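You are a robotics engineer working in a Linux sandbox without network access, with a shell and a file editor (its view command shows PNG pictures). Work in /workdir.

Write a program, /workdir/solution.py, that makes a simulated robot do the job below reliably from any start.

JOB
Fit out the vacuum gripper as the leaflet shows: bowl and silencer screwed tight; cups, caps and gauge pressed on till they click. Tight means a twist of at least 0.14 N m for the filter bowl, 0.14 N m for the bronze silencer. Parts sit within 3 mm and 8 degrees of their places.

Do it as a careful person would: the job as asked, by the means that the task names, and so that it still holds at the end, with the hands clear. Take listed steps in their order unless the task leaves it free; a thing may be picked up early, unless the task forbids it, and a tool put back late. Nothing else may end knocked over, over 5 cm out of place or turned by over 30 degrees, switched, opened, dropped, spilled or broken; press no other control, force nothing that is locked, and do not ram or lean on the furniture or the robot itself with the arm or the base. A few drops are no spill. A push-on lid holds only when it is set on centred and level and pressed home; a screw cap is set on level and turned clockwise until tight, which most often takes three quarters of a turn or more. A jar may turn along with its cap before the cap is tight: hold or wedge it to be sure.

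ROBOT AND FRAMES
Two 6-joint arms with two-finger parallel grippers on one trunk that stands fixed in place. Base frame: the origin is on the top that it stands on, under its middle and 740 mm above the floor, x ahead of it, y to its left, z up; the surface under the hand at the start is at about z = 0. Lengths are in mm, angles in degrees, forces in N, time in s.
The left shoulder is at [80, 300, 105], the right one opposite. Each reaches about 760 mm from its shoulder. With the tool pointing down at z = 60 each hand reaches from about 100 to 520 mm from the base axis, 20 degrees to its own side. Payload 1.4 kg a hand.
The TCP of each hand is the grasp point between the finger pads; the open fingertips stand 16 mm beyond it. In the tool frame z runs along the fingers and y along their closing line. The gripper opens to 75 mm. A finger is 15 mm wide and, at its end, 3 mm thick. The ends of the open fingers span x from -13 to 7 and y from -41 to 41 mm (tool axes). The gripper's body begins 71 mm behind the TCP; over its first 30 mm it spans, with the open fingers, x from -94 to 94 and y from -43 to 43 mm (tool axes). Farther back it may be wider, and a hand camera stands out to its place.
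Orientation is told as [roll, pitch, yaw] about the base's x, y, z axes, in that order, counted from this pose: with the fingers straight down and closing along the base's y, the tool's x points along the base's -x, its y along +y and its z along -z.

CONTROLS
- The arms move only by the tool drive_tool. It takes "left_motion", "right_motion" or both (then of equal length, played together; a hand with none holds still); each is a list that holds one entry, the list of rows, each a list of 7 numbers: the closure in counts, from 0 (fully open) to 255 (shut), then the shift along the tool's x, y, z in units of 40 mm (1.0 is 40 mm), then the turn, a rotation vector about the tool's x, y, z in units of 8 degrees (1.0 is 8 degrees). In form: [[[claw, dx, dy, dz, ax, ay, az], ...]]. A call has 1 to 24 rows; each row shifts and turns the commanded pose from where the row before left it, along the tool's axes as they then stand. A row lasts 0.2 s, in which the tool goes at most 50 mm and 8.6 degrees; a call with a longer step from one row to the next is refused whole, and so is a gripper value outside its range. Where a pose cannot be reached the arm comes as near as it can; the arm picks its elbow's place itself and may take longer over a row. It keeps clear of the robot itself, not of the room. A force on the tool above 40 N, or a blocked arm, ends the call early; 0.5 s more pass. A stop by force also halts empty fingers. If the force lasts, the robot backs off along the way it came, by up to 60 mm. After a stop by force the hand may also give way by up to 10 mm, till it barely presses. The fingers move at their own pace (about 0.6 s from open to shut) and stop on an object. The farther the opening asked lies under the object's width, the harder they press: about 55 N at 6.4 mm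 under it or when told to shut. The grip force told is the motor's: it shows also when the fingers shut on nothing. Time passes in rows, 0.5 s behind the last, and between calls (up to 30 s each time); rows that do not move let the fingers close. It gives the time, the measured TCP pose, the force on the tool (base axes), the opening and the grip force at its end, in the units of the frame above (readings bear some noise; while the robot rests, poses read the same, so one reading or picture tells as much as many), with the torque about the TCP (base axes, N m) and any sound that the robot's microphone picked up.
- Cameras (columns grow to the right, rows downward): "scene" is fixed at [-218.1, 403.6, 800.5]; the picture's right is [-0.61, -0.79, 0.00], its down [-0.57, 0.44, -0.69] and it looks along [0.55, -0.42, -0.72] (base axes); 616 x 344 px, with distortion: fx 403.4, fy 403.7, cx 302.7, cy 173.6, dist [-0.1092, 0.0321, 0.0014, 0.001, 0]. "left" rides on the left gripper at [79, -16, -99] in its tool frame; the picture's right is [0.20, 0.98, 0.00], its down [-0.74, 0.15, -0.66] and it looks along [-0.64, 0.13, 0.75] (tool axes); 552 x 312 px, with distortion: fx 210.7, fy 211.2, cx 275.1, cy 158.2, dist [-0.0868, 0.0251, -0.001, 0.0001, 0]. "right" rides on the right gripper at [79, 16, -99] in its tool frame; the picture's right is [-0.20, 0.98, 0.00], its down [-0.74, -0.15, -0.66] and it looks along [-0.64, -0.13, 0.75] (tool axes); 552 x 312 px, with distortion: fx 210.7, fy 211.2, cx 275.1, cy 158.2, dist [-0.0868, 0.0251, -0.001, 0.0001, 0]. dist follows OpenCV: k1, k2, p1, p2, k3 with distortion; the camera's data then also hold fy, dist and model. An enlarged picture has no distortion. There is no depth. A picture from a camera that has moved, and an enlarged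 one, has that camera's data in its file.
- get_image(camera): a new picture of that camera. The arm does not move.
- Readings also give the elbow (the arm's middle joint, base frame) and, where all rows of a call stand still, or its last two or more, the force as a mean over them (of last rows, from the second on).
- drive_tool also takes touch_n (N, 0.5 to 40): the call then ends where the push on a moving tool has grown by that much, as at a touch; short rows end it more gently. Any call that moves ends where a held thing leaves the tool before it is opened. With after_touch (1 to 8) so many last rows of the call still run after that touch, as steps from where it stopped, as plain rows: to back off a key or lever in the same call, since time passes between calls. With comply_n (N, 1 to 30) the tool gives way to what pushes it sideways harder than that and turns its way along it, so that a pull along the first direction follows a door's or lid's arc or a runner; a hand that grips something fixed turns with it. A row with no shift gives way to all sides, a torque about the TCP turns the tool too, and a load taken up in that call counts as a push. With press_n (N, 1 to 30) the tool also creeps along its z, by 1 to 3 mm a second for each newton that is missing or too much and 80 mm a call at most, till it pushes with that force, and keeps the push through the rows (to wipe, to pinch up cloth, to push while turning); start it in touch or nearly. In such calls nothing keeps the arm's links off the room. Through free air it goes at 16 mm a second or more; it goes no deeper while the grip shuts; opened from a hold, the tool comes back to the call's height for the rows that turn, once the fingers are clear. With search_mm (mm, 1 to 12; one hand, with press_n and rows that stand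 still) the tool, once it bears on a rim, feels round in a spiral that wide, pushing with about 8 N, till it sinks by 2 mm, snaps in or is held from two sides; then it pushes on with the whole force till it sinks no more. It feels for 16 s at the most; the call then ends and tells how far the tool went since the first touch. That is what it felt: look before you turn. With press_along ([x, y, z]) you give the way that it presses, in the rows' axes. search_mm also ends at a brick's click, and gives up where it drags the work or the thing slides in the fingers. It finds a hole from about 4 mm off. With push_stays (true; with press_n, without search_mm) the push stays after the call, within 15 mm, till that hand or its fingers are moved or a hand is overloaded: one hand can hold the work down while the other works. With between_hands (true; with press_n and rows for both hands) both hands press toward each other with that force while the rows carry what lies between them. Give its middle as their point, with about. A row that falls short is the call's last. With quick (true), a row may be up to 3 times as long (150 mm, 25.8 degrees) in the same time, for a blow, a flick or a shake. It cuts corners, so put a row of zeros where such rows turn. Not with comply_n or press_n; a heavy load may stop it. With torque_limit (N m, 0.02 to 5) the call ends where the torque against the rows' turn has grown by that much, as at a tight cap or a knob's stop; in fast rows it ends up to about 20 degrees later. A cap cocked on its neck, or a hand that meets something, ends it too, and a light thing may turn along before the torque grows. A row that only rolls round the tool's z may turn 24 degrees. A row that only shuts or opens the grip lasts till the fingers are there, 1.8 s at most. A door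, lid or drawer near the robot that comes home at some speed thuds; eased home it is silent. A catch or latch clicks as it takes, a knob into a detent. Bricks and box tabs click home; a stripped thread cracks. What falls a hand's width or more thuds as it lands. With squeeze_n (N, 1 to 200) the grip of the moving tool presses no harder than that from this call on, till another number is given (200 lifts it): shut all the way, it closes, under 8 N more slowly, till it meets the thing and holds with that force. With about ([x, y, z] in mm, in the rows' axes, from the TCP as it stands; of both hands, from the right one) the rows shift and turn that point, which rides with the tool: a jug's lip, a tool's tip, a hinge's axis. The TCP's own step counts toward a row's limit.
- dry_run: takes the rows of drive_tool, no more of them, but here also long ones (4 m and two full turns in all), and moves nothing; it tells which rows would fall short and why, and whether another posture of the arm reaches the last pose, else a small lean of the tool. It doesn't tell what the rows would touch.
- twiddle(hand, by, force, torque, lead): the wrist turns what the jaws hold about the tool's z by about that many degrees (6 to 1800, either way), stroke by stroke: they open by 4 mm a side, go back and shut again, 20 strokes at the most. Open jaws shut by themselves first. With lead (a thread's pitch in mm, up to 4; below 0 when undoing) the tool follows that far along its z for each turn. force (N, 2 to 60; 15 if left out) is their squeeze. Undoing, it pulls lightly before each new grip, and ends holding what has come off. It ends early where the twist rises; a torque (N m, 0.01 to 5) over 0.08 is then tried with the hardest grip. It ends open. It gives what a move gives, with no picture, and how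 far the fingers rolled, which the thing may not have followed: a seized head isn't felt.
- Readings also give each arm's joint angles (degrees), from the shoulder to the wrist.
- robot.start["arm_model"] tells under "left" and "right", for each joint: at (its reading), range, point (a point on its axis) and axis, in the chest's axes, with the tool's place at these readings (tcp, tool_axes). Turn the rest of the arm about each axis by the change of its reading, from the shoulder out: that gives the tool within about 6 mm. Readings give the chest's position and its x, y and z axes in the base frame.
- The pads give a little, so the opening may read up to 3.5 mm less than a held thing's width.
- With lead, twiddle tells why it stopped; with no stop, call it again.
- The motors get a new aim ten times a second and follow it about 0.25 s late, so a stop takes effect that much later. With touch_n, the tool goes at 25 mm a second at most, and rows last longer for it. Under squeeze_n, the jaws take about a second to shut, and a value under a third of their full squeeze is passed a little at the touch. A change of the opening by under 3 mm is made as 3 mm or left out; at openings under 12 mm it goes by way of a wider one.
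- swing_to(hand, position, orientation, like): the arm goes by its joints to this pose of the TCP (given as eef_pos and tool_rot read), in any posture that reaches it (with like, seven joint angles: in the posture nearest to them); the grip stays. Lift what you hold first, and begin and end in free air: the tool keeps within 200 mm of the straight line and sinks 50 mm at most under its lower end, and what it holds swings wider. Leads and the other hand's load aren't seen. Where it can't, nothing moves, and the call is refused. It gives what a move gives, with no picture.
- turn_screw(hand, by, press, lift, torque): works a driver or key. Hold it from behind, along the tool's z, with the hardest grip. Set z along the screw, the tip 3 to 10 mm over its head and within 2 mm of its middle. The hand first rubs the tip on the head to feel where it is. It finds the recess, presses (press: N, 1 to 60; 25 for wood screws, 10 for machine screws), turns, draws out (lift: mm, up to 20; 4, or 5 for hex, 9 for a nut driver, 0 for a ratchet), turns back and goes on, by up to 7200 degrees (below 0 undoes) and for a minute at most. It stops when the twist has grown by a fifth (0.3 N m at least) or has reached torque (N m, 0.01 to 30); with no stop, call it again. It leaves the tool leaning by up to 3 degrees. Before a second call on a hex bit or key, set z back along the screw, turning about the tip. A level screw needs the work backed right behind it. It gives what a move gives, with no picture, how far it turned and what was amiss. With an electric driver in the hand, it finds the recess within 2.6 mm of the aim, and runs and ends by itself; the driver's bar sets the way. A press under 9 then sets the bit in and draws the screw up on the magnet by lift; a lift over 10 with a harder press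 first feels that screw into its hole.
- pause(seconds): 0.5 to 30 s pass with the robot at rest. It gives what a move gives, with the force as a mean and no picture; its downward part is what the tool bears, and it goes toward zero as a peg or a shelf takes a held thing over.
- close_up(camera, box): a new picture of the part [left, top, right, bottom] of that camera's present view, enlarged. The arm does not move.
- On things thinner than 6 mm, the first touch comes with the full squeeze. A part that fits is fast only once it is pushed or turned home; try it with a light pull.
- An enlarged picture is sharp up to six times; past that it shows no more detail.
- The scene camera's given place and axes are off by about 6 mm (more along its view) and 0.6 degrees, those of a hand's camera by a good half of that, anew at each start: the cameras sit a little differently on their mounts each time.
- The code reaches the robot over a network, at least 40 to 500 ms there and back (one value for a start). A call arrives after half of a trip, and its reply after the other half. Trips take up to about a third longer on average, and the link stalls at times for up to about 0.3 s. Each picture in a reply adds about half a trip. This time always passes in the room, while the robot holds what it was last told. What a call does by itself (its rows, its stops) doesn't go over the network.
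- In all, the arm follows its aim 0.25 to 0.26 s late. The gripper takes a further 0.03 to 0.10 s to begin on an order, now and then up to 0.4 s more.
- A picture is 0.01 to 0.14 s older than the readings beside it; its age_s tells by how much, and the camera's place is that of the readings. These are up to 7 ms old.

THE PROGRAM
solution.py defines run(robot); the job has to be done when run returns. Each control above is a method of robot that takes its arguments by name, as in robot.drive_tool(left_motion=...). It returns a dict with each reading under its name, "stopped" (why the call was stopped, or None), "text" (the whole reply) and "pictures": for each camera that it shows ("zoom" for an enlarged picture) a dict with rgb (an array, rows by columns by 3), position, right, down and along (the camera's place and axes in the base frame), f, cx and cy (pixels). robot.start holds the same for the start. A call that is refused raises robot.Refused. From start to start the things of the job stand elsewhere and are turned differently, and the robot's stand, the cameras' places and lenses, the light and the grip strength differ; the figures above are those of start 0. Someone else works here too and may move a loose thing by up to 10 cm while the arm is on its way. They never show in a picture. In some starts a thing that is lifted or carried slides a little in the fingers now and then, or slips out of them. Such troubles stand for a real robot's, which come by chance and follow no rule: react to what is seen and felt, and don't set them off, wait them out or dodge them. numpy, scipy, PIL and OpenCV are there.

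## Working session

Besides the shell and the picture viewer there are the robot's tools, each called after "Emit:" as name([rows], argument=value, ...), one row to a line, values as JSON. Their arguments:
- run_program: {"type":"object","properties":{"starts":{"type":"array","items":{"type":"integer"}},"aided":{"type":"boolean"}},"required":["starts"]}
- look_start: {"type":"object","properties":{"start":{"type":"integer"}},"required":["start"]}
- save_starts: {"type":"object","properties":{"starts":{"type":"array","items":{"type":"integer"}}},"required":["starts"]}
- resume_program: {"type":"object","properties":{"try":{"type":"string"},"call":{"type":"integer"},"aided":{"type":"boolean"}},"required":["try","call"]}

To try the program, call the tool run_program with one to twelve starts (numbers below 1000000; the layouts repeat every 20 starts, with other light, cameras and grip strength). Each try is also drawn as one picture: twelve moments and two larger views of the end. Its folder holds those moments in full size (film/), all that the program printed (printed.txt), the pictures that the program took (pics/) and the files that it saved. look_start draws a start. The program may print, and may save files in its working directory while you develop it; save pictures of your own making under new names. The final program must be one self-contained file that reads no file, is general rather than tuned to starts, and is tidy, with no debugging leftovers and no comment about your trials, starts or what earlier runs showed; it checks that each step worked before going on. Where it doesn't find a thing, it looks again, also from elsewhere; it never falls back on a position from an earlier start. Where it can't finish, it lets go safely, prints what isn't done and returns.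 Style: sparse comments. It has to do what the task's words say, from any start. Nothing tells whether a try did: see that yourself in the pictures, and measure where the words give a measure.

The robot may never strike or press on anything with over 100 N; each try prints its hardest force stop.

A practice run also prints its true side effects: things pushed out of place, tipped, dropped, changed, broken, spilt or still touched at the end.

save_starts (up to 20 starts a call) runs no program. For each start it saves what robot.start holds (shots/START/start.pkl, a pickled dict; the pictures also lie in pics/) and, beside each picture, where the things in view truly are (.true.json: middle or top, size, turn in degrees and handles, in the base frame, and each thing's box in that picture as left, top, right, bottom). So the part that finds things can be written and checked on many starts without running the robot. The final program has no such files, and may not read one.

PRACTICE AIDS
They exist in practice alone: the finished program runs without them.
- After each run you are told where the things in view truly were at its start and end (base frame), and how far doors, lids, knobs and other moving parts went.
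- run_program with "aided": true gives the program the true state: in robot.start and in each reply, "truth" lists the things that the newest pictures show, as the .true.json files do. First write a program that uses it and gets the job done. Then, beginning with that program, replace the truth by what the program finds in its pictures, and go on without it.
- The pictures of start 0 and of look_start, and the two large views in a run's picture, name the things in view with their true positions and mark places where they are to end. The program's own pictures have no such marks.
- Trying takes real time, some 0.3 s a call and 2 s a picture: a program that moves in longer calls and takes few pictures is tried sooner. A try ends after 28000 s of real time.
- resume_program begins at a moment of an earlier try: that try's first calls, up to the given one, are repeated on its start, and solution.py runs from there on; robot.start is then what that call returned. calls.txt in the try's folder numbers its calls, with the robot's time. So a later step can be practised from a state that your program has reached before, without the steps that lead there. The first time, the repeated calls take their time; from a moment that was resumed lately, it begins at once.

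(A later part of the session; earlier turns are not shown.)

```bash
cd /workdir; sed -n 420,600p src/f_job.py
```

```text
                return
        arm.held.stuck = True
        raise Trouble('it does not click')

    def stroke(self, arm, site, way):
        """How far the tool can turn about the site's axis, either way."""
        turns = way * np.arange(5, 240, 5)
        tools = np.array([site @ pose(R=spin(Z * turn)) @ inv(site) @ arm.tool() for turn in turns])
        free = rate(arm, tools, 2, arm.held.kind.width + 12, self.obstacles()) < HARD / 3
        return way * 5 * np.cumprod(free).sum()

    def regrip(self, arm, place, site, turn):
        """Opens, turns the hand about the part and takes it again."""
        part, height = arm.held, arm.foot(site)[2]
        arm.unload()
        arm.spread(part.kind.width + 13, squeeze_n=200)
        arm.turn(site, turn)
        arm.held = None
        site = self.site(arm, place)[0]
        arm.held = part
        arm.centre(site, part.kind.seat + np.clip(height - part.kind.seat, 1 if turn else 3, 6), 1, 2)
        arm.spread(0, squeeze_n=min(part.kind.squeeze, 40))
        if not arm.holding():
            raise Trouble('it is not in the fingers')
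        return site

    def screw(self, arm, place, site):
        """Turns the part clockwise till it stops, then twists it well past the torque asked for."""
        arm.lower(site, -99, 7)
        total = 0
        while total < 1800:
            before, turn = arm.tool(), self.stroke(arm, site, -1)
            free = arm.turn(site, turn, torque_limit=.2)
            total -= turn if free else spin_of((inv(site) @ arm.tool() @ inv(before) @ site)[:3, :3])[2]
            if not free and not arm.holding():
                raise Trouble('it is not in the fingers')
            if free or self.stroke(arm, site, -1) > -40:
                site = self.regrip(arm, place, site, self.stroke(arm, site, 1))
                arm.steer(site, -Z * 4)
            if not free:
                for _ in range(8):
                    arm.turn(site, -4, 2)
                    if -arm.torque @ arm.tool()[:3, 2] > TWIST:
                        return
            total += 20 * (turn > -20)
        arm.held.stuck = True
        raise Trouble('it does not get tight')

    def mount(self, arm, place):
        part, kind = arm.held, arm.held.kind
        site, felt = self.enter(arm, place), True
        if kind.push:
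            self.press(arm, place, site)
        elif kind.lead:
            self.screw(arm, place, site)
        else:
            arm.lower(site, kind.seat + 1, 14)
            felt = arm.holding() and arm.foot(site)[2] < kind.seat + 4
        self.let_go(arm, kind.grip + 14)
        height = self.sight_placed(arm, kind, place)
        if height is None:
            arm.rise(15)
            height = self.sight_placed(arm, kind, place)
        if height is None and not felt:
            self.lose(Part(kind, site), 'it is not on its place')
        if height is not None and height > kind.seat + 2.2:
            self.loose.append(Part(kind, self.calibration.manifold() @ pose((*place, height))))
            raise Trouble('it is not home')
        part.T = pose((*place, kind.seat))
        self.fitted.append(part)

    def fetch(self, kind, place):
        def known():
            return [part for part in self.loose if part.kind is kind]

        while self.lost_at:
            self.survey(np.exp(-norm(TABLE - self.lost_at.pop(), axis=1) / 120), 4)
            if any(self.missing()):
                self.search_deck()
        if not known():
            self.survey(np.ones(len(TABLE)), 14)
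        if not known():
            self.lost_at.append(self.calibration.manifold()[:3, 3])
            raise Missing('none is in sight')
        (_, arm, tool, hold), part = min(((Planner(self, part, place).pick(), part) for part in known()), key=lambda way: way[0][0])
        if arm is None:
            self.lose(part, 'it cannot be grasped')
        self.pick(arm, part, tool, hold)
        return arm

    def install(self, kind, place):
        """Takes a part of this kind to its place, by way of the table where the grasp has to change."""
        for _ in range(6):
            arm = next((arm for arm in self.arms if arm.held), None) or self.fetch(kind, place)
            stop = Planner(self, arm.held, place).onward(arm, arm.hold, not (arm.held.stuck and kind.stands))[1]
            if stop is None:
                return self.mount(arm, place)
            self.set_down(arm, stop)
        raise Trouble('it finds no way to its place')

    # ------------------------------------------------------------ the whole job

    def recover(self):
        """Lifts the hands clear; one that is empty, or whose part stays where it is, lets go."""
        for arm in self.arms:
            arm.wait()
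            if arm.held and not arm.holding():
                self.lost_at.append(arm.tool()[:3, 3] * [1, 1, 0])
                arm.held = None
                arm.spread(30, squeeze_n=200)
            low = arm.tool()[2, 3]
            if low < 130:
                arm.unload()
                arm.rise(45, 8)
                if arm.held and arm.tool()[2, 3] < low + 10:
                    self.lost_at.append(arm.tool()[:3, 3] * [1, 1, 0])
                    self.let_go(arm, 45)

    def persist(self, name, step, *arguments):
        """Repeats a step till it works."""
        patience = 30
        for arm in self.arms:
            arm.refused = []
        while patience > 0:
            try:
                return step(*arguments)
            except (Trouble, self.robot.Refused, np.linalg.LinAlgError, cv2.error) as trouble:
                print(f'{name}: {trouble}')
                patience -= 10 if isinstance(trouble, Missing) else 1
                self.recover()
        raise Trouble(f'Gave up on the {name}.')

    def undone(self):
        done = [(part.kind, tuple(part.T[:2, 3])) for part in self.fitted]
        return [(kind, place) for kind in KINDS for place in kind.places if (kind, place) not in done]

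    def prepare(self):
        for arm in self.arms:
            self.sight_fingers(arm)
        self.persist('manifold', self.find_manifold)
        for arm in self.arms:
            self.persist('calibration', self.learn_arm, arm)
        self.persist('leaflet', self.find_leaflet)
        self.persist('survey', self.survey, np.ones(len(TABLE)), 14)

    def work(self):
        for kind, place in self.undone():
            self.persist(kind.name, self.install, kind, np.array(place))

    def retire(self):
        """Puts down what a hand still holds and parks both arms."""
        for arm in self.arms:
            if arm.held:
                self.set_down(arm, Planner(self, arm.held, (0, 0)).aside(arm, arm.hold)[1])
        for arm in self.arms:
            if not self.park(arm):
                arm.rise(60)


def run(robot):
    bench = Bench(robot)
    for steps in ([bench.prepare, bench.work], [lambda: bench.persist('parking', bench.retire)]):
        try:
            for step in steps:
                step()
        except (Trouble, robot.Refused) as trouble:
            print(trouble)
    undone = [kind.name for kind, _ in bench.undone()]
    print('Not fitted: ' + ', '.join(undone) if undone else 'All parts are fitted.')
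```

```bash
cd /workdir; cat src/a_geom.py src/b_shapes.py
```

```text
import cv2
import numpy as np
from numpy.linalg import inv, norm
from scipy.sparse.csgraph import dijkstra
from scipy.spatial.transform import Rotation as Rot

X, Y, Z = np.eye(3)


# ---------------------------------------------------------------- geometry

def pose(p=(0, 0, 0), R=None):
    T = np.eye(4)
    T[:3, 3] = p
    if R is not None:
        T[:3, :3] = R
    return T


def spin(degrees):
    return Rot.from_rotvec(degrees, degrees=True).as_matrix()


def spin_of(R):
    return Rot.from_matrix(R).as_rotvec(degrees=True)


def rolled(axis, radians):
    """Rotations about one of the three axes."""
    R, (i, j) = np.tile(np.eye(3), (len(radians), 1, 1)), ((axis + 1) % 3, (axis + 2) % 3)
    R[:, i, i] = R[:, j, j] = np.cos(radians)
    R[:, j, i], R[:, i, j] = np.sin(radians), -np.sin(radians)
    return R


def twist(v):
    return pose(v[:3], spin(v[3:]))


def twist_of(T):
    return np.r_[T[:3, 3], spin_of(T[:3, :3])]


def move(T, P):
    return P @ T[:3, :3].T + T[:3, 3]


def shifted(T, d):
    return pose(d) @ T


def unit(v):
    return v / (norm(v, axis=-1, keepdims=True) + 1e-12)


def angle(a, b):
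    return np.degrees(np.arctan2(norm(np.cross(a, b)), a @ b))


def turn_onto(a, b):
    return spin(unit(np.cross(a, b)) * angle(a, b))


def blend(A, B, s):
    R = A[:3, :3] @ spin(s * spin_of(A[:3, :3].T @ B[:3, :3]))
    return pose(A[:3, 3] + s * (B[:3, 3] - A[:3, 3]), R)


def tool_axes(roll, pitch, yaw):
    return Rot.from_euler('xyz', [roll, pitch, yaw], degrees=True).as_matrix() @ np.diag([-1., 1, -1])


def segment(a, b, step=2.):
    a, b = np.asarray(a, float), np.asarray(b, float)
    n = max(2, int(norm(b - a) / step))
    return a + (np.arange(n)[:, None] + .5) / n * (b - a), np.tile(unit(b - a), (n, 1))


def circle(r, z, step=1.5):
    t = np.linspace(0, 2 * np.pi, int(np.clip(2 * np.pi * r / step, 10, 80)), endpoint=False)
    return np.c_[r * np.cos(t), r * np.sin(t), 0 * t + z], np.c_[-np.sin(t), np.cos(t), 0 * t]


def join(edges):
    return np.vstack([e[0] for e in edges]), np.vstack([e[1] for e in edges])


# ---------------------------------------------------------------- shapes

class Solid:
    """Body of revolution about z, given by its outline of (radius, height); it is clear above `opaque`."""

    def __init__(self, outline, faint=(), step=.8, opaque=999):
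        self.outline, self.step = np.array(outline, float), step
        o = self.outline
        self.radius, self.height = o.max(0)
        self.centre, self.half = Z * self.height / 2, np.array([self.radius, self.radius, self.height / 2])
        self.bound = np.hypot(self.radius, self.height / 2)
        self.rims = [circle(r, z, step) for i, (r, z) in enumerate(o) if r > 0 and i not in faint]
        section = np.zeros((int(self.height * 20) + 21, int(self.radius * 20) + 31), np.uint8)
        corners = np.where(o[:, :1] > 0, o, o - [.5, 0]) * 20 + 10
        cv2.fillPoly(section, [np.round(corners).astype(np.int32)], 1)
        section[int(opaque * 20) + 10:] = 0
        self.section = cv2.erode(section, np.ones((3, 3), np.uint8)) > 0

    def edges(self, eye):
        edges = list(self.rims)
        reach, side = np.hypot(eye[0], eye[1]), np.arctan2(eye[1], eye[0])
        for (r0, z0), (r1, z1) in zip(self.outline, self.outline[1:]):
            if z1 - z0 > 2.2:
                cos = (r0 - (r1 - r0) / (z1 - z0) * (z0 - eye[2])) / reach
                for t in side + np.array([-1, 1]) * np.arccos(cos) if abs(cos) < 1 else ():
                    e = np.array([np.cos(t), np.sin(t), 0])
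                    edges.append(segment(r0 * e + z0 * Z, r1 * e + z1 * Z, self.step))
        return join(edges)

    def blocks(self, P, ray, far):
        t = ((self.centre - P) * ray).sum(1)
        low, high = np.clip(t - self.bound, .4, far), np.clip(t + self.bound, .4, far)
        steps = low[:, None] + (high - low)[:, None] * np.linspace(0, 1, 32) ** 2
        P = P[:, None] + ray[:, None] * steps[..., None]
        rows, cols = self.section.shape
        r = (np.hypot(P[..., 0], P[..., 1]) * 20 + 10).astype(int).clip(0, cols - 1)
        return self.section[(P[..., 2] * 20 + 10).astype(int).clip(0, rows - 1), r].any(1)

    def distance(self, P):
        d = np.stack([np.hypot(P[..., 0], P[..., 1]) - self.radius,
                      abs(P[..., 2] - self.height / 2) - self.height / 2], -1)
        return norm(np.maximum(d, 0), axis=-1) + np.minimum(d.max(-1), 0)


class Nut(Solid):
    def __init__(self, r, height):
        super().__init__([(0, 0), (.86 * r, 0), (.86 * r, height), (0, height)])
        v = [r * np.array([np.cos(t), np.sin(t), 0]) for t in np.radians(np.arange(0, 361, 60))]
        self.lines = join([segment(a + z * Z, b + z * Z) for a, b in zip(v, v[1:]) for z in (0, height)])

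    def edges(self, eye):
        return self.lines


class Box:
    def __init__(self, low, high):
        low, high = np.array(low, float), np.array(high, float)
        self.centre, self.half = (low + high) / 2, (high - low) / 2
        self.bound = norm(self.half)
        signs = np.array([(a, b, c) for a in (-1, 1) for b in (-1, 1) for c in (-1, 1)])
        self.corners = self.centre + signs * self.half
        self.lines = join([segment(self.corners[i], self.corners[j], 3.) for i in range(8) for j in range(i)
                           if abs(signs[i] - signs[j]).sum() == 2])

    def edges(self, eye):
        return self.lines

    def blocks(self, P, ray, far):
        a, b = ((self.centre + side * (self.half - .02) - P) / (ray + 1e-9) for side in (-1, 1))
        return np.maximum(np.minimum(a, b).max(1), .4) < np.minimum(np.maximum(a, b).min(1), far)

    def distance(self, P):
        d = abs(P - self.centre) - self.half
        return norm(np.maximum(d, 0), axis=-1) + np.minimum(d.max(-1), 0)


def post(r, foot, top, chamfer):
    return Solid([(0, foot), (r, foot), (r, top - chamfer), (r - chamfer, top), (0, top)], step=1.5)


# The manifold's frame: origin on its top between the nipples, y toward the filter.
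DECK = 46.
NIPPLES = [(29, 0), (-29, 0)]
STEMS = [(29, 55), (29, -55), (-29, 55), (-29, -55)]
FILTER, PORT, FITTING = (0, 118), (28, -115), (-30, -115)
PLATE = Box((-55, -145, -30), (55, 150, 0))
MANIFOLD = [(PLATE, pose())] + [(shape, pose((*xy, 0))) for shape, places in [
    (Nut(9.35, 4.1), STEMS), (post(4.95, 4.1, 41.15, 1.5), STEMS),
    (Nut(8.85, 2.7), NIPPLES), (post(3.9, 2.7, 15., 1.2), NIPPLES),
    (Solid([(0, 0), (15, 0), (15, 10.15), (0, 10.15)], step=1.5), [FILTER]), (post(4.85, 10.15, 24.1, 1.45), [FILTER]),
    (Solid([(6, 0), (11.25, 0), (11.25, 9.2), (10.4, 10), (6, 10)], faint=[0], step=1.5), [PORT]),
    (Solid([(4.1, 0), (7.6, 0), (7.6, 8), (7.35, 10.6), (4.1, 10.6)], faint=[0], step=1.5), [FITTING])] for xy in places]
FEET = [(Box((-55, -145, -DECK), (55, 150, -30)), pose())] + [(Box((-76, y - 13, -DECK), (76, y + 13, 4 - DECK)), pose()) for y in (-86, 91)]


def finger_outline(width):
    """Edges of the two fingers as their own camera sees them, in the tool frame."""
    lines = [((-5.3, 0, 15), (-40.7, 1.9, -24)), ((6.7, .3, 16), (6.7, 2, 16)),
             ((7, 3.5, 12), (7, 7.1, -8)), ((7, 8.8, -14), (7, 17.2, -34))]
    return join([segment(*(np.array(line) + Y * width / 2) * [1, side, 1], .3 if line[0][2] == 16 else 1.5)
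                 for side in (-1, 1) for line in lines])


FINGER = [np.array([(-5.3, 0, 16), (6.7, 0, 16), (6.7, 2.5, 16), (7, 8, -12), (7, 1, -12), (-30, 1, -12)]),
          np.array([(7, 8, -12), (7, 1, -12), (-30, 1, -12), (7, 23, -45), (7, 27, -60), (7, 2, -60), (-58, 2, -45)])]
PALM = np.array([(x, y, z) for x, z, half in [(-80, -60, 42), (8, -60, 42), (8, -72, 44), (-20, -160, 40), (-80, -160, 40)] for y in (-half, half)])
STAND = Box((-50, -22, 0), (50, 22, 34))
LEAFLET, LEAFLET_LEAN = Box((0, -210, 0), (110, 210, 306)), pose(R=spin(Y * 30))


def tube(bore, r, height):
    c = .72
    return Solid([(bore, c), (bore + c, 0), (r - c, 0), (r, c), (r, height - c), (r - c, height), (bore + c, height),
                  (bore, height - c), (bore, c)], faint=[0, 1, 2, 5, 6, 8])


class Kind:
    """A kind of part.

    `tints` lists its colours by the height up to which they reach, `rests` the tilts at which it can lie.
    Its foot meets the manifold at the height `entry` and is home at `seat`; the fingertips reach `grip` below its top.
    """

    def __init__(self, name, shape, tints, rests, places, entry, seat, grip, squeeze, push=0, lead=0, clear=0):
        self.name, self.shape, self.tints, self.rests = name, shape, tints, rests
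        self.places, self.entry, self.seat = places, entry, seat
        self.grip, self.squeeze, self.push, self.lead = grip, squeeze, push, lead
        self.clear = clear or entry
        self.stands = (0, -10, 10) if shape.outline[1, 0] > 5 else ()
        self.width = 2 * shape.radius
        self.opening = min(75, self.width + 20)
        t = np.arange(8) * np.pi / 4
        self.points = np.array([(r * np.cos(a), r * np.sin(a), z) for a in t
                                for r, z in shape.outline[shape.outline[:, 0] > 3]])

    def resting(self, tilt):
        """The pose at this tilt on a level surface, with the middle over the origin and the top toward x."""
        T = pose(R=spin(Y * tilt)) @ pose(-self.shape.centre)
        return shifted(T, -Z * move(T, self.points)[:, 2].min())

    def hold(self, lean):
        """The part's pose in a tool that leans from its axis about the closing line."""
        R = tool_axes(0, -lean, 0).T
        depth = self.grip / 2 if abs(lean) < 30 else min(self.grip / 2, self.shape.radius - 4.5)
        height = self.grip / 2 if abs(lean) > 120 else self.shape.height - self.grip / 2
        return pose((0, 0, 16 - depth) - R @ Z * height, R)


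CAP = Kind('cap', Solid([(3.9, 0), (7.9, 0), (7.9, 15.95), (6.5, 18.05), (0, 18.05)]),
           {'red': 99}, (0, 90, 180), NIPPLES, 15, 4.5, 11, 40, push=22)
ELEMENT = Kind('filter element', tube(5.45, 11.97, 26), {'light': 99}, (0, 90), [FILTER], 24.1, 10.15, 14, 30)
BOWL = Kind('filter bowl', Solid([(16.3, 0), (20.1, 0), (20.85, .9), (20.85, 11.4), (19.55, 11.4), (19.55, 41.3),
                                  (17.05, 44.3), (0, 44.3), (0, 40.2), (16.3, 40.2)], faint=[0, 1, 3], opaque=11.5),
            {'dark': 11.5, 'glass': 99}, (0, 90, 180), [FILTER], 10, 0, 20, 45, lead=2, clear=36.2)
CARTRIDGE = Kind('cartridge', Solid([(0, 0), (4.5, 0), (5.7, 1.5), (5.7, 28), (8.5, 28), (8.5, 42.3), (7.8, 43), (3, 43), (0, 43)],
                                    faint=[2, 3]), {'warm': 99}, (0, 84, 180), [PORT], 10, -18, 13, 30)
SILENCER = Kind('silencer', Solid([(11.7, 0), (15.2, 0), (15.95, .8), (15.95, 10.9), (15.42, 10.9), (15.42, 42.2),
                                   (13.05, 45.2), (0, 45.2)], faint=[1, 3]),
                {'dark': 11.5, 'warm': 99}, (0, 90, 180), [PORT], 10, 0, 20, 55, lead=2, clear=25)
GAUGE = Kind('gauge', Solid([(0, 0), (4, 0), (4, 13), (7, 13), (7, 19), (19.9, 19), (19.9, 34), (18.05, 34), (0, 34)], faint=[2, 3, 4]),
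             {'dark': 33, 'white': 99}, (0, 50, 90, 180), [FITTING], 10.6, -1.5, 14, 50, push=25)
SLEEVE = Kind('sleeve', tube(5.45, 9.47, 25.5), {'dark': 99}, (0, 90), STEMS, 41.15, 4.1, 14, 30)
CUP = Kind('cup', Solid([(0, 0), (9.45, 0), (9.45, 12), (15.45, 16.1), (10, 20.3), (15.45, 24.65), (10, 28.5), (17.72, 36.15),
                         (2.9, 29.15), (0, 29.15)], faint=[2, 4, 6]), {'green': 99}, (0, 83, 180), STEMS, 41.15, 29.8, 23, 12, push=22)
KINDS = [CAP, ELEMENT, BOWL, CARTRIDGE, SILENCER, GAUGE, SLEEVE, CUP]
```

```bash
cd /workdir; cat src/d_arm.py
```

```text
# ---------------------------------------------------------------- arms

ROW_UNITS = np.array([40, 40, 40, 8, 8, 8])
HIGH = np.array([0, 10, 65, 75, 90, 0])


class Trouble(Exception):
    pass


def hand_points(width, camera_y):
    """Points on the outside of fingers, gripper body, wrist and camera, in the tool frame."""
    points = []
    for z, back, thick in [(16, -6, 3), (8, -12, 4.5), (0, -19, 6), (-11, -30, 8), (-22, -41, 13),
                           (-33, -54, 18), (-42, -75, 24), (-50, -97, 31), (-65, -97, 31)]:
        points += [(x, side * (width / 2 + t), z) for x in np.linspace(back, 7, 2 + int((7 - back) / 14))
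                   for t in (0, thick) for side in (-1, 1)]
    points += [(x, y, z) for x in (-95, -60, -25, 10) for y in (-48, -16, 16, 48) for z in (-60, -90)]
    points += [(-44 + 33 * np.cos(t), 33 * np.sin(t), z) for t in np.arange(6) * np.pi / 3 for z in (-130, -180, -230)]
    points += [(x, camera_y + y, z) for x, z in [(30, -112), (55, -108), (70, -104), (87, -89), (101, -106), (84, -122)]
               for y in (-22, 0, 22)]
    return np.array(points, float)


def apart(A, B):
    """How much tool poses differ, a degree counting as nearly two mm."""
    return norm((A - B)[..., :3, :] * [70, 70, 70, 1], axis=(-2, -1))


def lowest(tools, points):
    return (tools[:, 2, :3] @ points.T).min(1) + tools[:, 2, 3]


def clearance(tools, points, things, most=45):
    """Least distance of the points, carried by each tool pose, from the table and the things."""
    P = (points @ tools[:, :3, :3].transpose(0, 2, 1) + tools[:, None, :3, 3]).reshape(-1, 3)
    least = np.minimum(P[:, 2] + np.tile(4 * (points[:, 2] > -25), len(tools)), most)
    order = np.argsort(P[:, 2])
    x, y, z = P[order].T.copy()
    for shape, T in things:
        middle, half = move(T, shape.centre), abs(T[:3, :3]) @ shape.half + most
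        n = np.searchsorted(z, middle[2] + half[2])
        near = order[:n][(abs(x[:n] - middle[0]) < half[0]) & (abs(y[:n] - middle[1]) < half[1])]
        if len(near):
            least[near] = np.minimum(least[near], shape.distance((P[near] - T[:3, 3]) @ T[:3, :3]))
    return least.reshape(len(tools), len(points)).min(1)


class Chain:
    """Kinematics of one arm, for many postures at once. Points in the arm's upright plane are complex numbers."""

    def __init__(self, model, chest):
        used = [0, 1, 3, 4, 5, 6]
        self.limits = np.array(model['range'])[used]
        points, axes = np.array(model['point'])[used] + chest, unit(np.array(model['axis'])[used])
        tool = pose(np.array(model['tcp']) + chest, Rot.from_matrix(np.array(model['tool_axes']).T).as_matrix())
        wrist = points[5] + axes[5] * ((points[4] - points[5]) @ axes[5])
        self.base, self.wrist = points[0] * [1, 1, 0], move(inv(tool), wrist)
        outward = unit((wrist - self.base) * [1, 1, 0]) + 1j * Z
        joints = (np.array([*points[1:4], wrist]) - self.base) @ outward
        self.shoulder, (self.upper, self.fore) = joints[0], abs(np.diff(joints[:3]))
        self.hand = (joints[3] - joints[2]) * np.exp(-1j * np.angle(1j * (tool[:3, 2] @ outward)))
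        self.signs = np.sign([axes[0, 2], 1, 1, 1, axes[4] @ outward.real, -axes[5] @ tool[:3, 2]])
        self.zero = np.array(model['at'])[used] - self.signs * self.angles(tool[None])[0][0]

    def angles(self, T):
        wrist = T[:, :3, 3] + T[:, :3, :3] @ self.wrist - self.base
        heading = np.arctan2(wrist[:, 1], wrist[:, 0])
        R = rolled(2, -heading) @ T[:, :3, :3] * [-1, 1, -1]
        pitch, yaw, roll = np.arctan2(R[:, 0, 2], R[:, 2, 2]), -np.arcsin(R[:, 1, 2].clip(-1, 1)), np.arctan2(R[:, 1, 0], R[:, 1, 1])
        span = norm(wrist[:, :2], axis=1) + 1j * wrist[:, 2] - self.hand * np.exp(-1j * pitch) - self.shoulder
        cos = (abs(span) ** 2 - self.upper ** 2 - self.fore ** 2) / (2 * self.upper * self.fore)
        bend = np.arccos(cos.clip(-1, 1))
        rise = -np.angle(span / (self.upper + self.fore * np.exp(-1j * bend)))
        return np.degrees(np.c_[heading, rise, bend, pitch - rise - bend, yaw, roll]), abs(cos) < .995

    def forward(self, q):
        """Tool poses, and how far the hand stands out from each of the three joints that bear it."""
        a = np.radians(self.signs * (np.atleast_2d(q) - self.zero))
        pitches = np.cumsum(a[:, 1:4], 1)
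        links = [self.upper, self.fore, self.hand] * np.exp(-1j * pitches)
        wrist = self.shoulder + links.sum(1)
        R = rolled(1, pitches[:, 2]) @ rolled(0, a[:, 4]) @ rolled(2, a[:, 5]) * [-1, 1, -1]
        T = np.tile(np.eye(4), (len(a), 1, 1))
        T[:, :3, :3] = rolled(2, a[:, 0]) @ R
        T[:, :3, 3] = self.base + np.c_[wrist.real * np.cos(a[:, 0]), wrist.real * np.sin(a[:, 0]), wrist.imag] - T[:, :3, :3] @ self.wrist
        return T, np.cumsum(links.real[:, ::-1], 1)[:, ::-1] + 35 * R[:, 0, 2:]

    def inverse(self, T):
        """Postures for the tool poses, and which of them are within the arm's length."""
        angles, within = self.angles(np.reshape(T, (-1, 4, 4)))
        return self.zero + self.signs * angles, within


class Calibration:
    """What the readings get wrong, learnt from pictures.

    The state holds the manifold's place (x, y, yaw) and, for each arm, six joint offsets,
    the sag of three joints and the six errors of the camera's mount.
    """
    SLOTS = {'left': slice(3, 18), 'right': slice(18, 33)}

    def __init__(self):
        self.x = np.r_[0, 0, 0, 2 * ([0] * 6 + [.4, .9, .7] + [0] * 6)].astype(float)
        self.x[0] = 350
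        self.cov = np.diag(np.r_[20, 20, 3, 2 * ([1.2, 1.2, 1.5, 2.5, 2.5, 2.5] + [.4] * 3 + [3.5] * 3 + [.25] * 3)] ** 2)

    def manifold(self, x=None):
        x = self.x if x is None else x
        return pose((x[0], x[1], DECK), spin(Z * x[2]))

    def slopes(self, misfit, x):
        here = misfit(x)
        return here, np.array([misfit(x + e) - here for e in np.eye(len(x)) * 1e-3]).T * 1e3

    def update(self, misfit, noise):
        x = self.x
        for _ in range(2):
            here, H = self.slopes(misfit, x)
            gain = self.cov @ H.T @ inv(H @ self.cov @ H.T + noise)
            x = self.x - gain @ (here + H @ (self.x - x))
        self.x, self.cov = x, self.cov - gain @ H @ self.cov


class Arm:
    def __init__(self, robot, side, calibration):
        self.robot, self.side, self.calibration = robot, side, calibration
        self.chain = Chain(robot.start['arm_model'][side], np.array(robot.start['chest position']))
        self.opening, self.held, self.hold, self.snapped = 75., None, None, False
        self.take(robot.start)
        self.command, self.free_lag, self.refused = self.read, Z * 0, []
        self.nominal_mount = inv(self.read) @ View(robot.start['pictures'][side]).T

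    def take(self, reply):
        self.reply = reply
        self.read = pose(reply[self.side + '_eef_pos'], tool_axes(*reply[self.side + '_tool_rot']))
        self.q = self.chain.inverse(self.read)[0][0]
        self.width = reply[self.side + '_width']
        self.force, self.torque = np.array(reply[self.side + '_wrist_force']), np.array(reply[self.side + '_torque'])
        self.snapped |= 'snap' in reply['text'] or 'click' in reply['text']
        return reply

    def holding(self):
        return self.held is not None and self.width > .45 * self.held.kind.width

    def points(self, width):
        return hand_points(width, self.nominal_mount[1, 3])

    def heading(self, point):
        return np.degrees(np.arctan2(*(point - self.chain.base)[1::-1]))

    def errors(self, x):
        return (self.calibration.x if x is None else x)[Calibration.SLOTS[self.side]]

    def joint_errors(self, q, x=None):
        e = self.errors(x)
        return e[:6] + np.pad(self.chain.forward(q)[1] / 300 * e[6:9], ((0, 0), (1, 2)))

    def true_tools(self, q, x=None):
        return self.chain.forward(q + self.joint_errors(q, x))[0]

    def tool(self, x=None):
        return self.true_tools(self.q, x)[0]

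    def mount(self, x=None):
        return self.nominal_mount @ twist(self.errors(x)[9:])

    def postures(self, tools):
        """Joint readings that put the true tool at these poses, and their margins."""
        true, within = self.chain.inverse(tools)
        q = true - self.joint_errors(true - self.joint_errors(true))
        room = np.minimum(q - self.chain.limits[:, 0], self.chain.limits[:, 1] - q).min(1)
        return q, np.where(within, room, -90)

    def look(self, zoom, point=None):
        """A picture around a point of the tool frame, with the fingers masked."""
        whole = self.robot.start['pictures'][self.side]
        size = np.array(np.shape(whole['rgb'])[1::-1])
        Q = move(inv(self.mount()), Z * 16. if point is None else point)
        half = size / 2 / zoom
        middle = np.clip(Q[:2] / max(Q[2], 1) * whole['f'] + [whole['cx'], whole['cy']], half, size - half)
        box = [int(round(v)) for v in (*(middle - half), *(middle + half))]
        view = View(self.robot.close_up(camera=self.side, box=box)['pictures']['zoom'])
        view.T = self.tool() @ self.mount()
        self.mask_hand(view, self.width)
        return view

    def mask_hand(self, view, width):
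        for points in [(piece + Y * width / 2) * [1, side, 1] for piece in FINGER for side in (-1, 1)] + [PALM]:
            view.masked |= view.hull(view.pixel(move(inv(self.mount()), points)), view.f / 130)

    def rows(self, reads, start=None):
        start = self.chain.forward(self.q)[0][0] if start is None else start
        claw = float(np.clip(255 * (1 - self.opening / 75), 0, 255))
        steps = [twist_of(inv(a) @ b) for a, b in zip([start, *reads], reads)]
        return [[claw, *map(float, step / ROW_UNITS)] for step in steps]

    def drive(self, rows, **options):
        """Plays the rows; True if all of them were done."""
        for i in range(0, len(rows), 24):
            reply = self.take(self.robot.drive_tool(**{self.side + '_motion': [rows[i:i + 24]]}, **options))
            if reply['stopped'] or 'out of reach' in reply['text']:
                self.command = self.read
                return False
            for row in rows[i:i + 24]:
                self.command = self.command @ twist(np.array(row[1:]) * ROW_UNITS)
        return True

    def lag(self):
        """How far the tool is from where it was sent; it grows with the push on it."""
        return self.read[:3, 3] - self.command[:3, 3]

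    def wait(self, rows=1, **options):
        return self.drive(self.rows(self.chain.forward(np.tile(self.q, (rows, 1)))[0]), **options)

    def spread(self, opening, **options):
        self.opening = opening
        return self.wait(**options)

    def line(self, goal, step=12., turn=4., **options):
        start, end = self.chain.forward(np.vstack([self.q, self.postures(goal)[0]]))[0]
        way = twist_of(inv(start) @ end)
        n = int(max(norm(way[:3]) / step, norm(way[3:]) / turn)) + 1
        return self.drive(self.rows([blend(start, end, (i + 1) / n) for i in range(n)] + [end]), **options)

    def settle(self, goal, within, slack, tries=4):
        """Corrects till the tool is within so many mm of the goal, sideways and in height."""
        for k in range(tries):
            error = goal[:3, 3] - self.tool()[:3, 3]
            if norm(error[:2]) < within and abs(error[2]) < slack and norm(twist_of(inv(self.tool()) @ goal)[3:]) < 1:
                break
            if not self.line(blend(self.tool(), goal, .7 if k else .9), 6., 2.):
                return False
        return True

    def foot(self, site):
        return (inv(site) @ self.tool() @ self.hold)[:3, 3]

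    def steer(self, site, shift, step=5.):
        """Shifts the held part in the site's axes and brings its axis nearer to the site's."""
        T = self.tool() @ self.hold
        R = spin(.6 * spin_of(turn_onto(T[:3, 2], site[:3, 2]))) @ T[:3, :3]
        return self.line(pose(T[:3, 3] + site[:3, :3] @ shift, R) @ inv(self.hold), step)

    def centre(self, site, height, within, slack):
        """Brings the held part's foot to this height over the site, and notes the lag in free air."""
        for _ in range(6):
            error = self.foot(site) - Z * height
            if norm(error[:2]) < within and abs(error[2]) < slack:
                break
            self.steer(site, -.7 * error)
        self.free_lag = self.lag()

    def pressed(self):
        return (self.lag() - self.free_lag)[2]

    def lower(self, site, height, give):
        """Steers the held part down over the site till its foot is at the height or it snaps in.

        False if the arm gives that many mm before, or the foot strays."""
        for _ in range(40):
            foot, pressed = self.foot(site), self.pressed()
            if self.snapped or norm(foot[:2]) > 3.5:
                break
            if foot[2] < height:
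                return True
            step = (give - pressed) / 2 if pressed > 4 else (foot[2] - height - 6) / 2
            if pressed > give or self.force[2] > 33:
                break
            if not self.steer(site, np.r_[-.6 * foot[:2] * (pressed < 4), -np.clip(step, 2.5, 8)]):
                break
        return self.snapped

    def turn(self, site, degrees, step=7.5, **options):
        """Turns the tool about the site's axis."""
        n = int(abs(degrees) / step) + 1
        tools = np.array([site @ pose(R=spin(Z * degrees * min(i + 1, n) / n)) @ inv(site) @ self.tool() for i in range(n + 1)])
        return self.drive(self.rows(self.chain.forward(self.postures(tools)[0])[0]), **options)

    def unload(self, rise=0):
        """Takes the push off the tool by sending it to where it is."""
        goal = shifted(self.read, Z * rise - self.free_lag)
        n = int(norm(goal[:3, 3] - self.command[:3, 3]) / 10) + 1
        self.drive(self.rows([blend(self.command, goal, (i + 1) / n) for i in range(n)] + [goal], self.command))

    def rise(self, height, step=12.):
        """Straight up, leaning the tool where the wrist would not allow that."""
        self.line(self.true_tools(self.raised(self.q, height))[0], step)

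    def raised(self, q, height):
        T = shifted(self.true_tools(q)[0], Z * height)
        outward = unit((T[:3, 3] - self.chain.base) * [1, 1, 0])
        leaned = [pose(T[:3, 3], spin(np.cross(outward, Z) * lean) @ T[:3, :3]) for lean in range(0, 50, 3)]
        postures, margin = self.postures(np.array(leaned))
        return postures[np.argmax(margin > 2)] if margin.max() > 2 else q

    def path(self, corners, pace):
        """Postures along straight lines in joint space, a row's length apart and eased at both ends."""
        dense = np.vstack([np.linspace(a, b, 40) for a, b in zip(corners, corners[1:])])
        T = self.chain.forward(dense)[0]
        turns = norm(spin_of(T[:-1, :3, :3].transpose(0, 2, 1) @ T[1:, :3, :3]), axis=1)
        length = np.r_[0, np.cumsum(np.maximum(norm(np.diff(T[:, :3, 3], axis=0), axis=1) / pace, turns / 7.) + 1e-6)]
        n = int(length[-1]) + 3
        steps = np.minimum(1, np.minimum(np.arange(1, n + 1) / 2, np.arange(n, 0, -1) / 3))
        at = np.cumsum(steps) / steps.sum() * length[-1]
        return np.array([np.interp(at, length, joint) for joint in dense.T]).T

    def allowed(self, path, beyond):
        some = np.array([*path[np.linspace(0, len(path) - 1, min(24 - len(beyond), len(path))).round().astype(int)], *beyond])
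        reply = self.robot.dry_run(**{self.side + '_motion': [self.rows(self.chain.forward(some)[0])]})
        return 'would fall short' not in reply['text']

    def route(self, goal, beyond, points, things):
        """A way through free air to the goal posture, from where the postures beyond are allowed too; or None.

        It keeps above loose things, which may have moved."""
        ends = self.true_tools(np.array([self.q, goal]))
        room, low = np.minimum(clearance(ends, points, things), 12), lowest(ends, points)

        def free(a, b):
            tools = self.true_tools(self.path([a, b], 12.))
            away = apart(tools[:, None], ends)
            aside = norm(tools[:, None, :2, 3] - ends[:, :2, 3], axis=2)
            return ((lowest(tools, points) > np.minimum(62, (low - 12 + .7 * aside).min(1))).all()
                    and (clearance(tools, points, things) > np.minimum(20, (room - 3 + away / 6).min(1))).all())

        random = np.random.default_rng(len(self.refused))
        mixed = self.q + (goal - self.q) * random.integers(0, 3, (80, 6)) / 2
        mixed += random.uniform(0, 1, (80, 1)) * [0, 1, 1, 1, 1, 0] * (HIGH - mixed) + random.normal(0, [12, 4, 4, 8, 8, 15], (80, 6))
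        mixed = mixed.clip(self.chain.limits[:, 0] + 4, self.chain.limits[:, 1] - 4)
        nodes = np.array([self.q, goal] + [self.raised(q, height) for q in (self.q, goal) for height in (20, 45, 75, 120)]
                         + list(mixed[clearance(self.true_tools(mixed), points, things) > 25]))
        tools = self.true_tools(nodes)
        lengths, checked = 30 + apart(tools[:, None], tools) + norm(nodes[:, None] - nodes, axis=2), set()
        while True:
            before = dijkstra(lengths, indices=0, return_predecessors=True)[1]
            way = [1]
            while way[0] > 0:
                way.insert(0, before[way[0]])
            if way[0] < 0:
                return None
            legs = list(zip(way, way[1:]))
            for a, b in legs:
                if (a, b) not in checked and not free(nodes[a], nodes[b]):
                    break
                checked.add((a, b))
            else:
                path = self.path(nodes[way], 32.)
                if self.allowed(path, beyond):
                    return path
                a, b = max(legs, key=lambda leg: lengths[leg])
                if not self.allowed(np.array([goal]), beyond):
                    return None
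            lengths[a, b] = lengths[b, a] = np.inf

    def follow(self, path):
        reads = self.chain.forward(path)[0]
        fading = np.clip(1 - np.arange(1, len(path) + 1) / 6, 0, 1)
        offset = twist_of(inv(self.read) @ self.command)
        return self.drive(self.rows([T @ twist(offset * s) for T, s in zip(reads, fading)], self.command))
```

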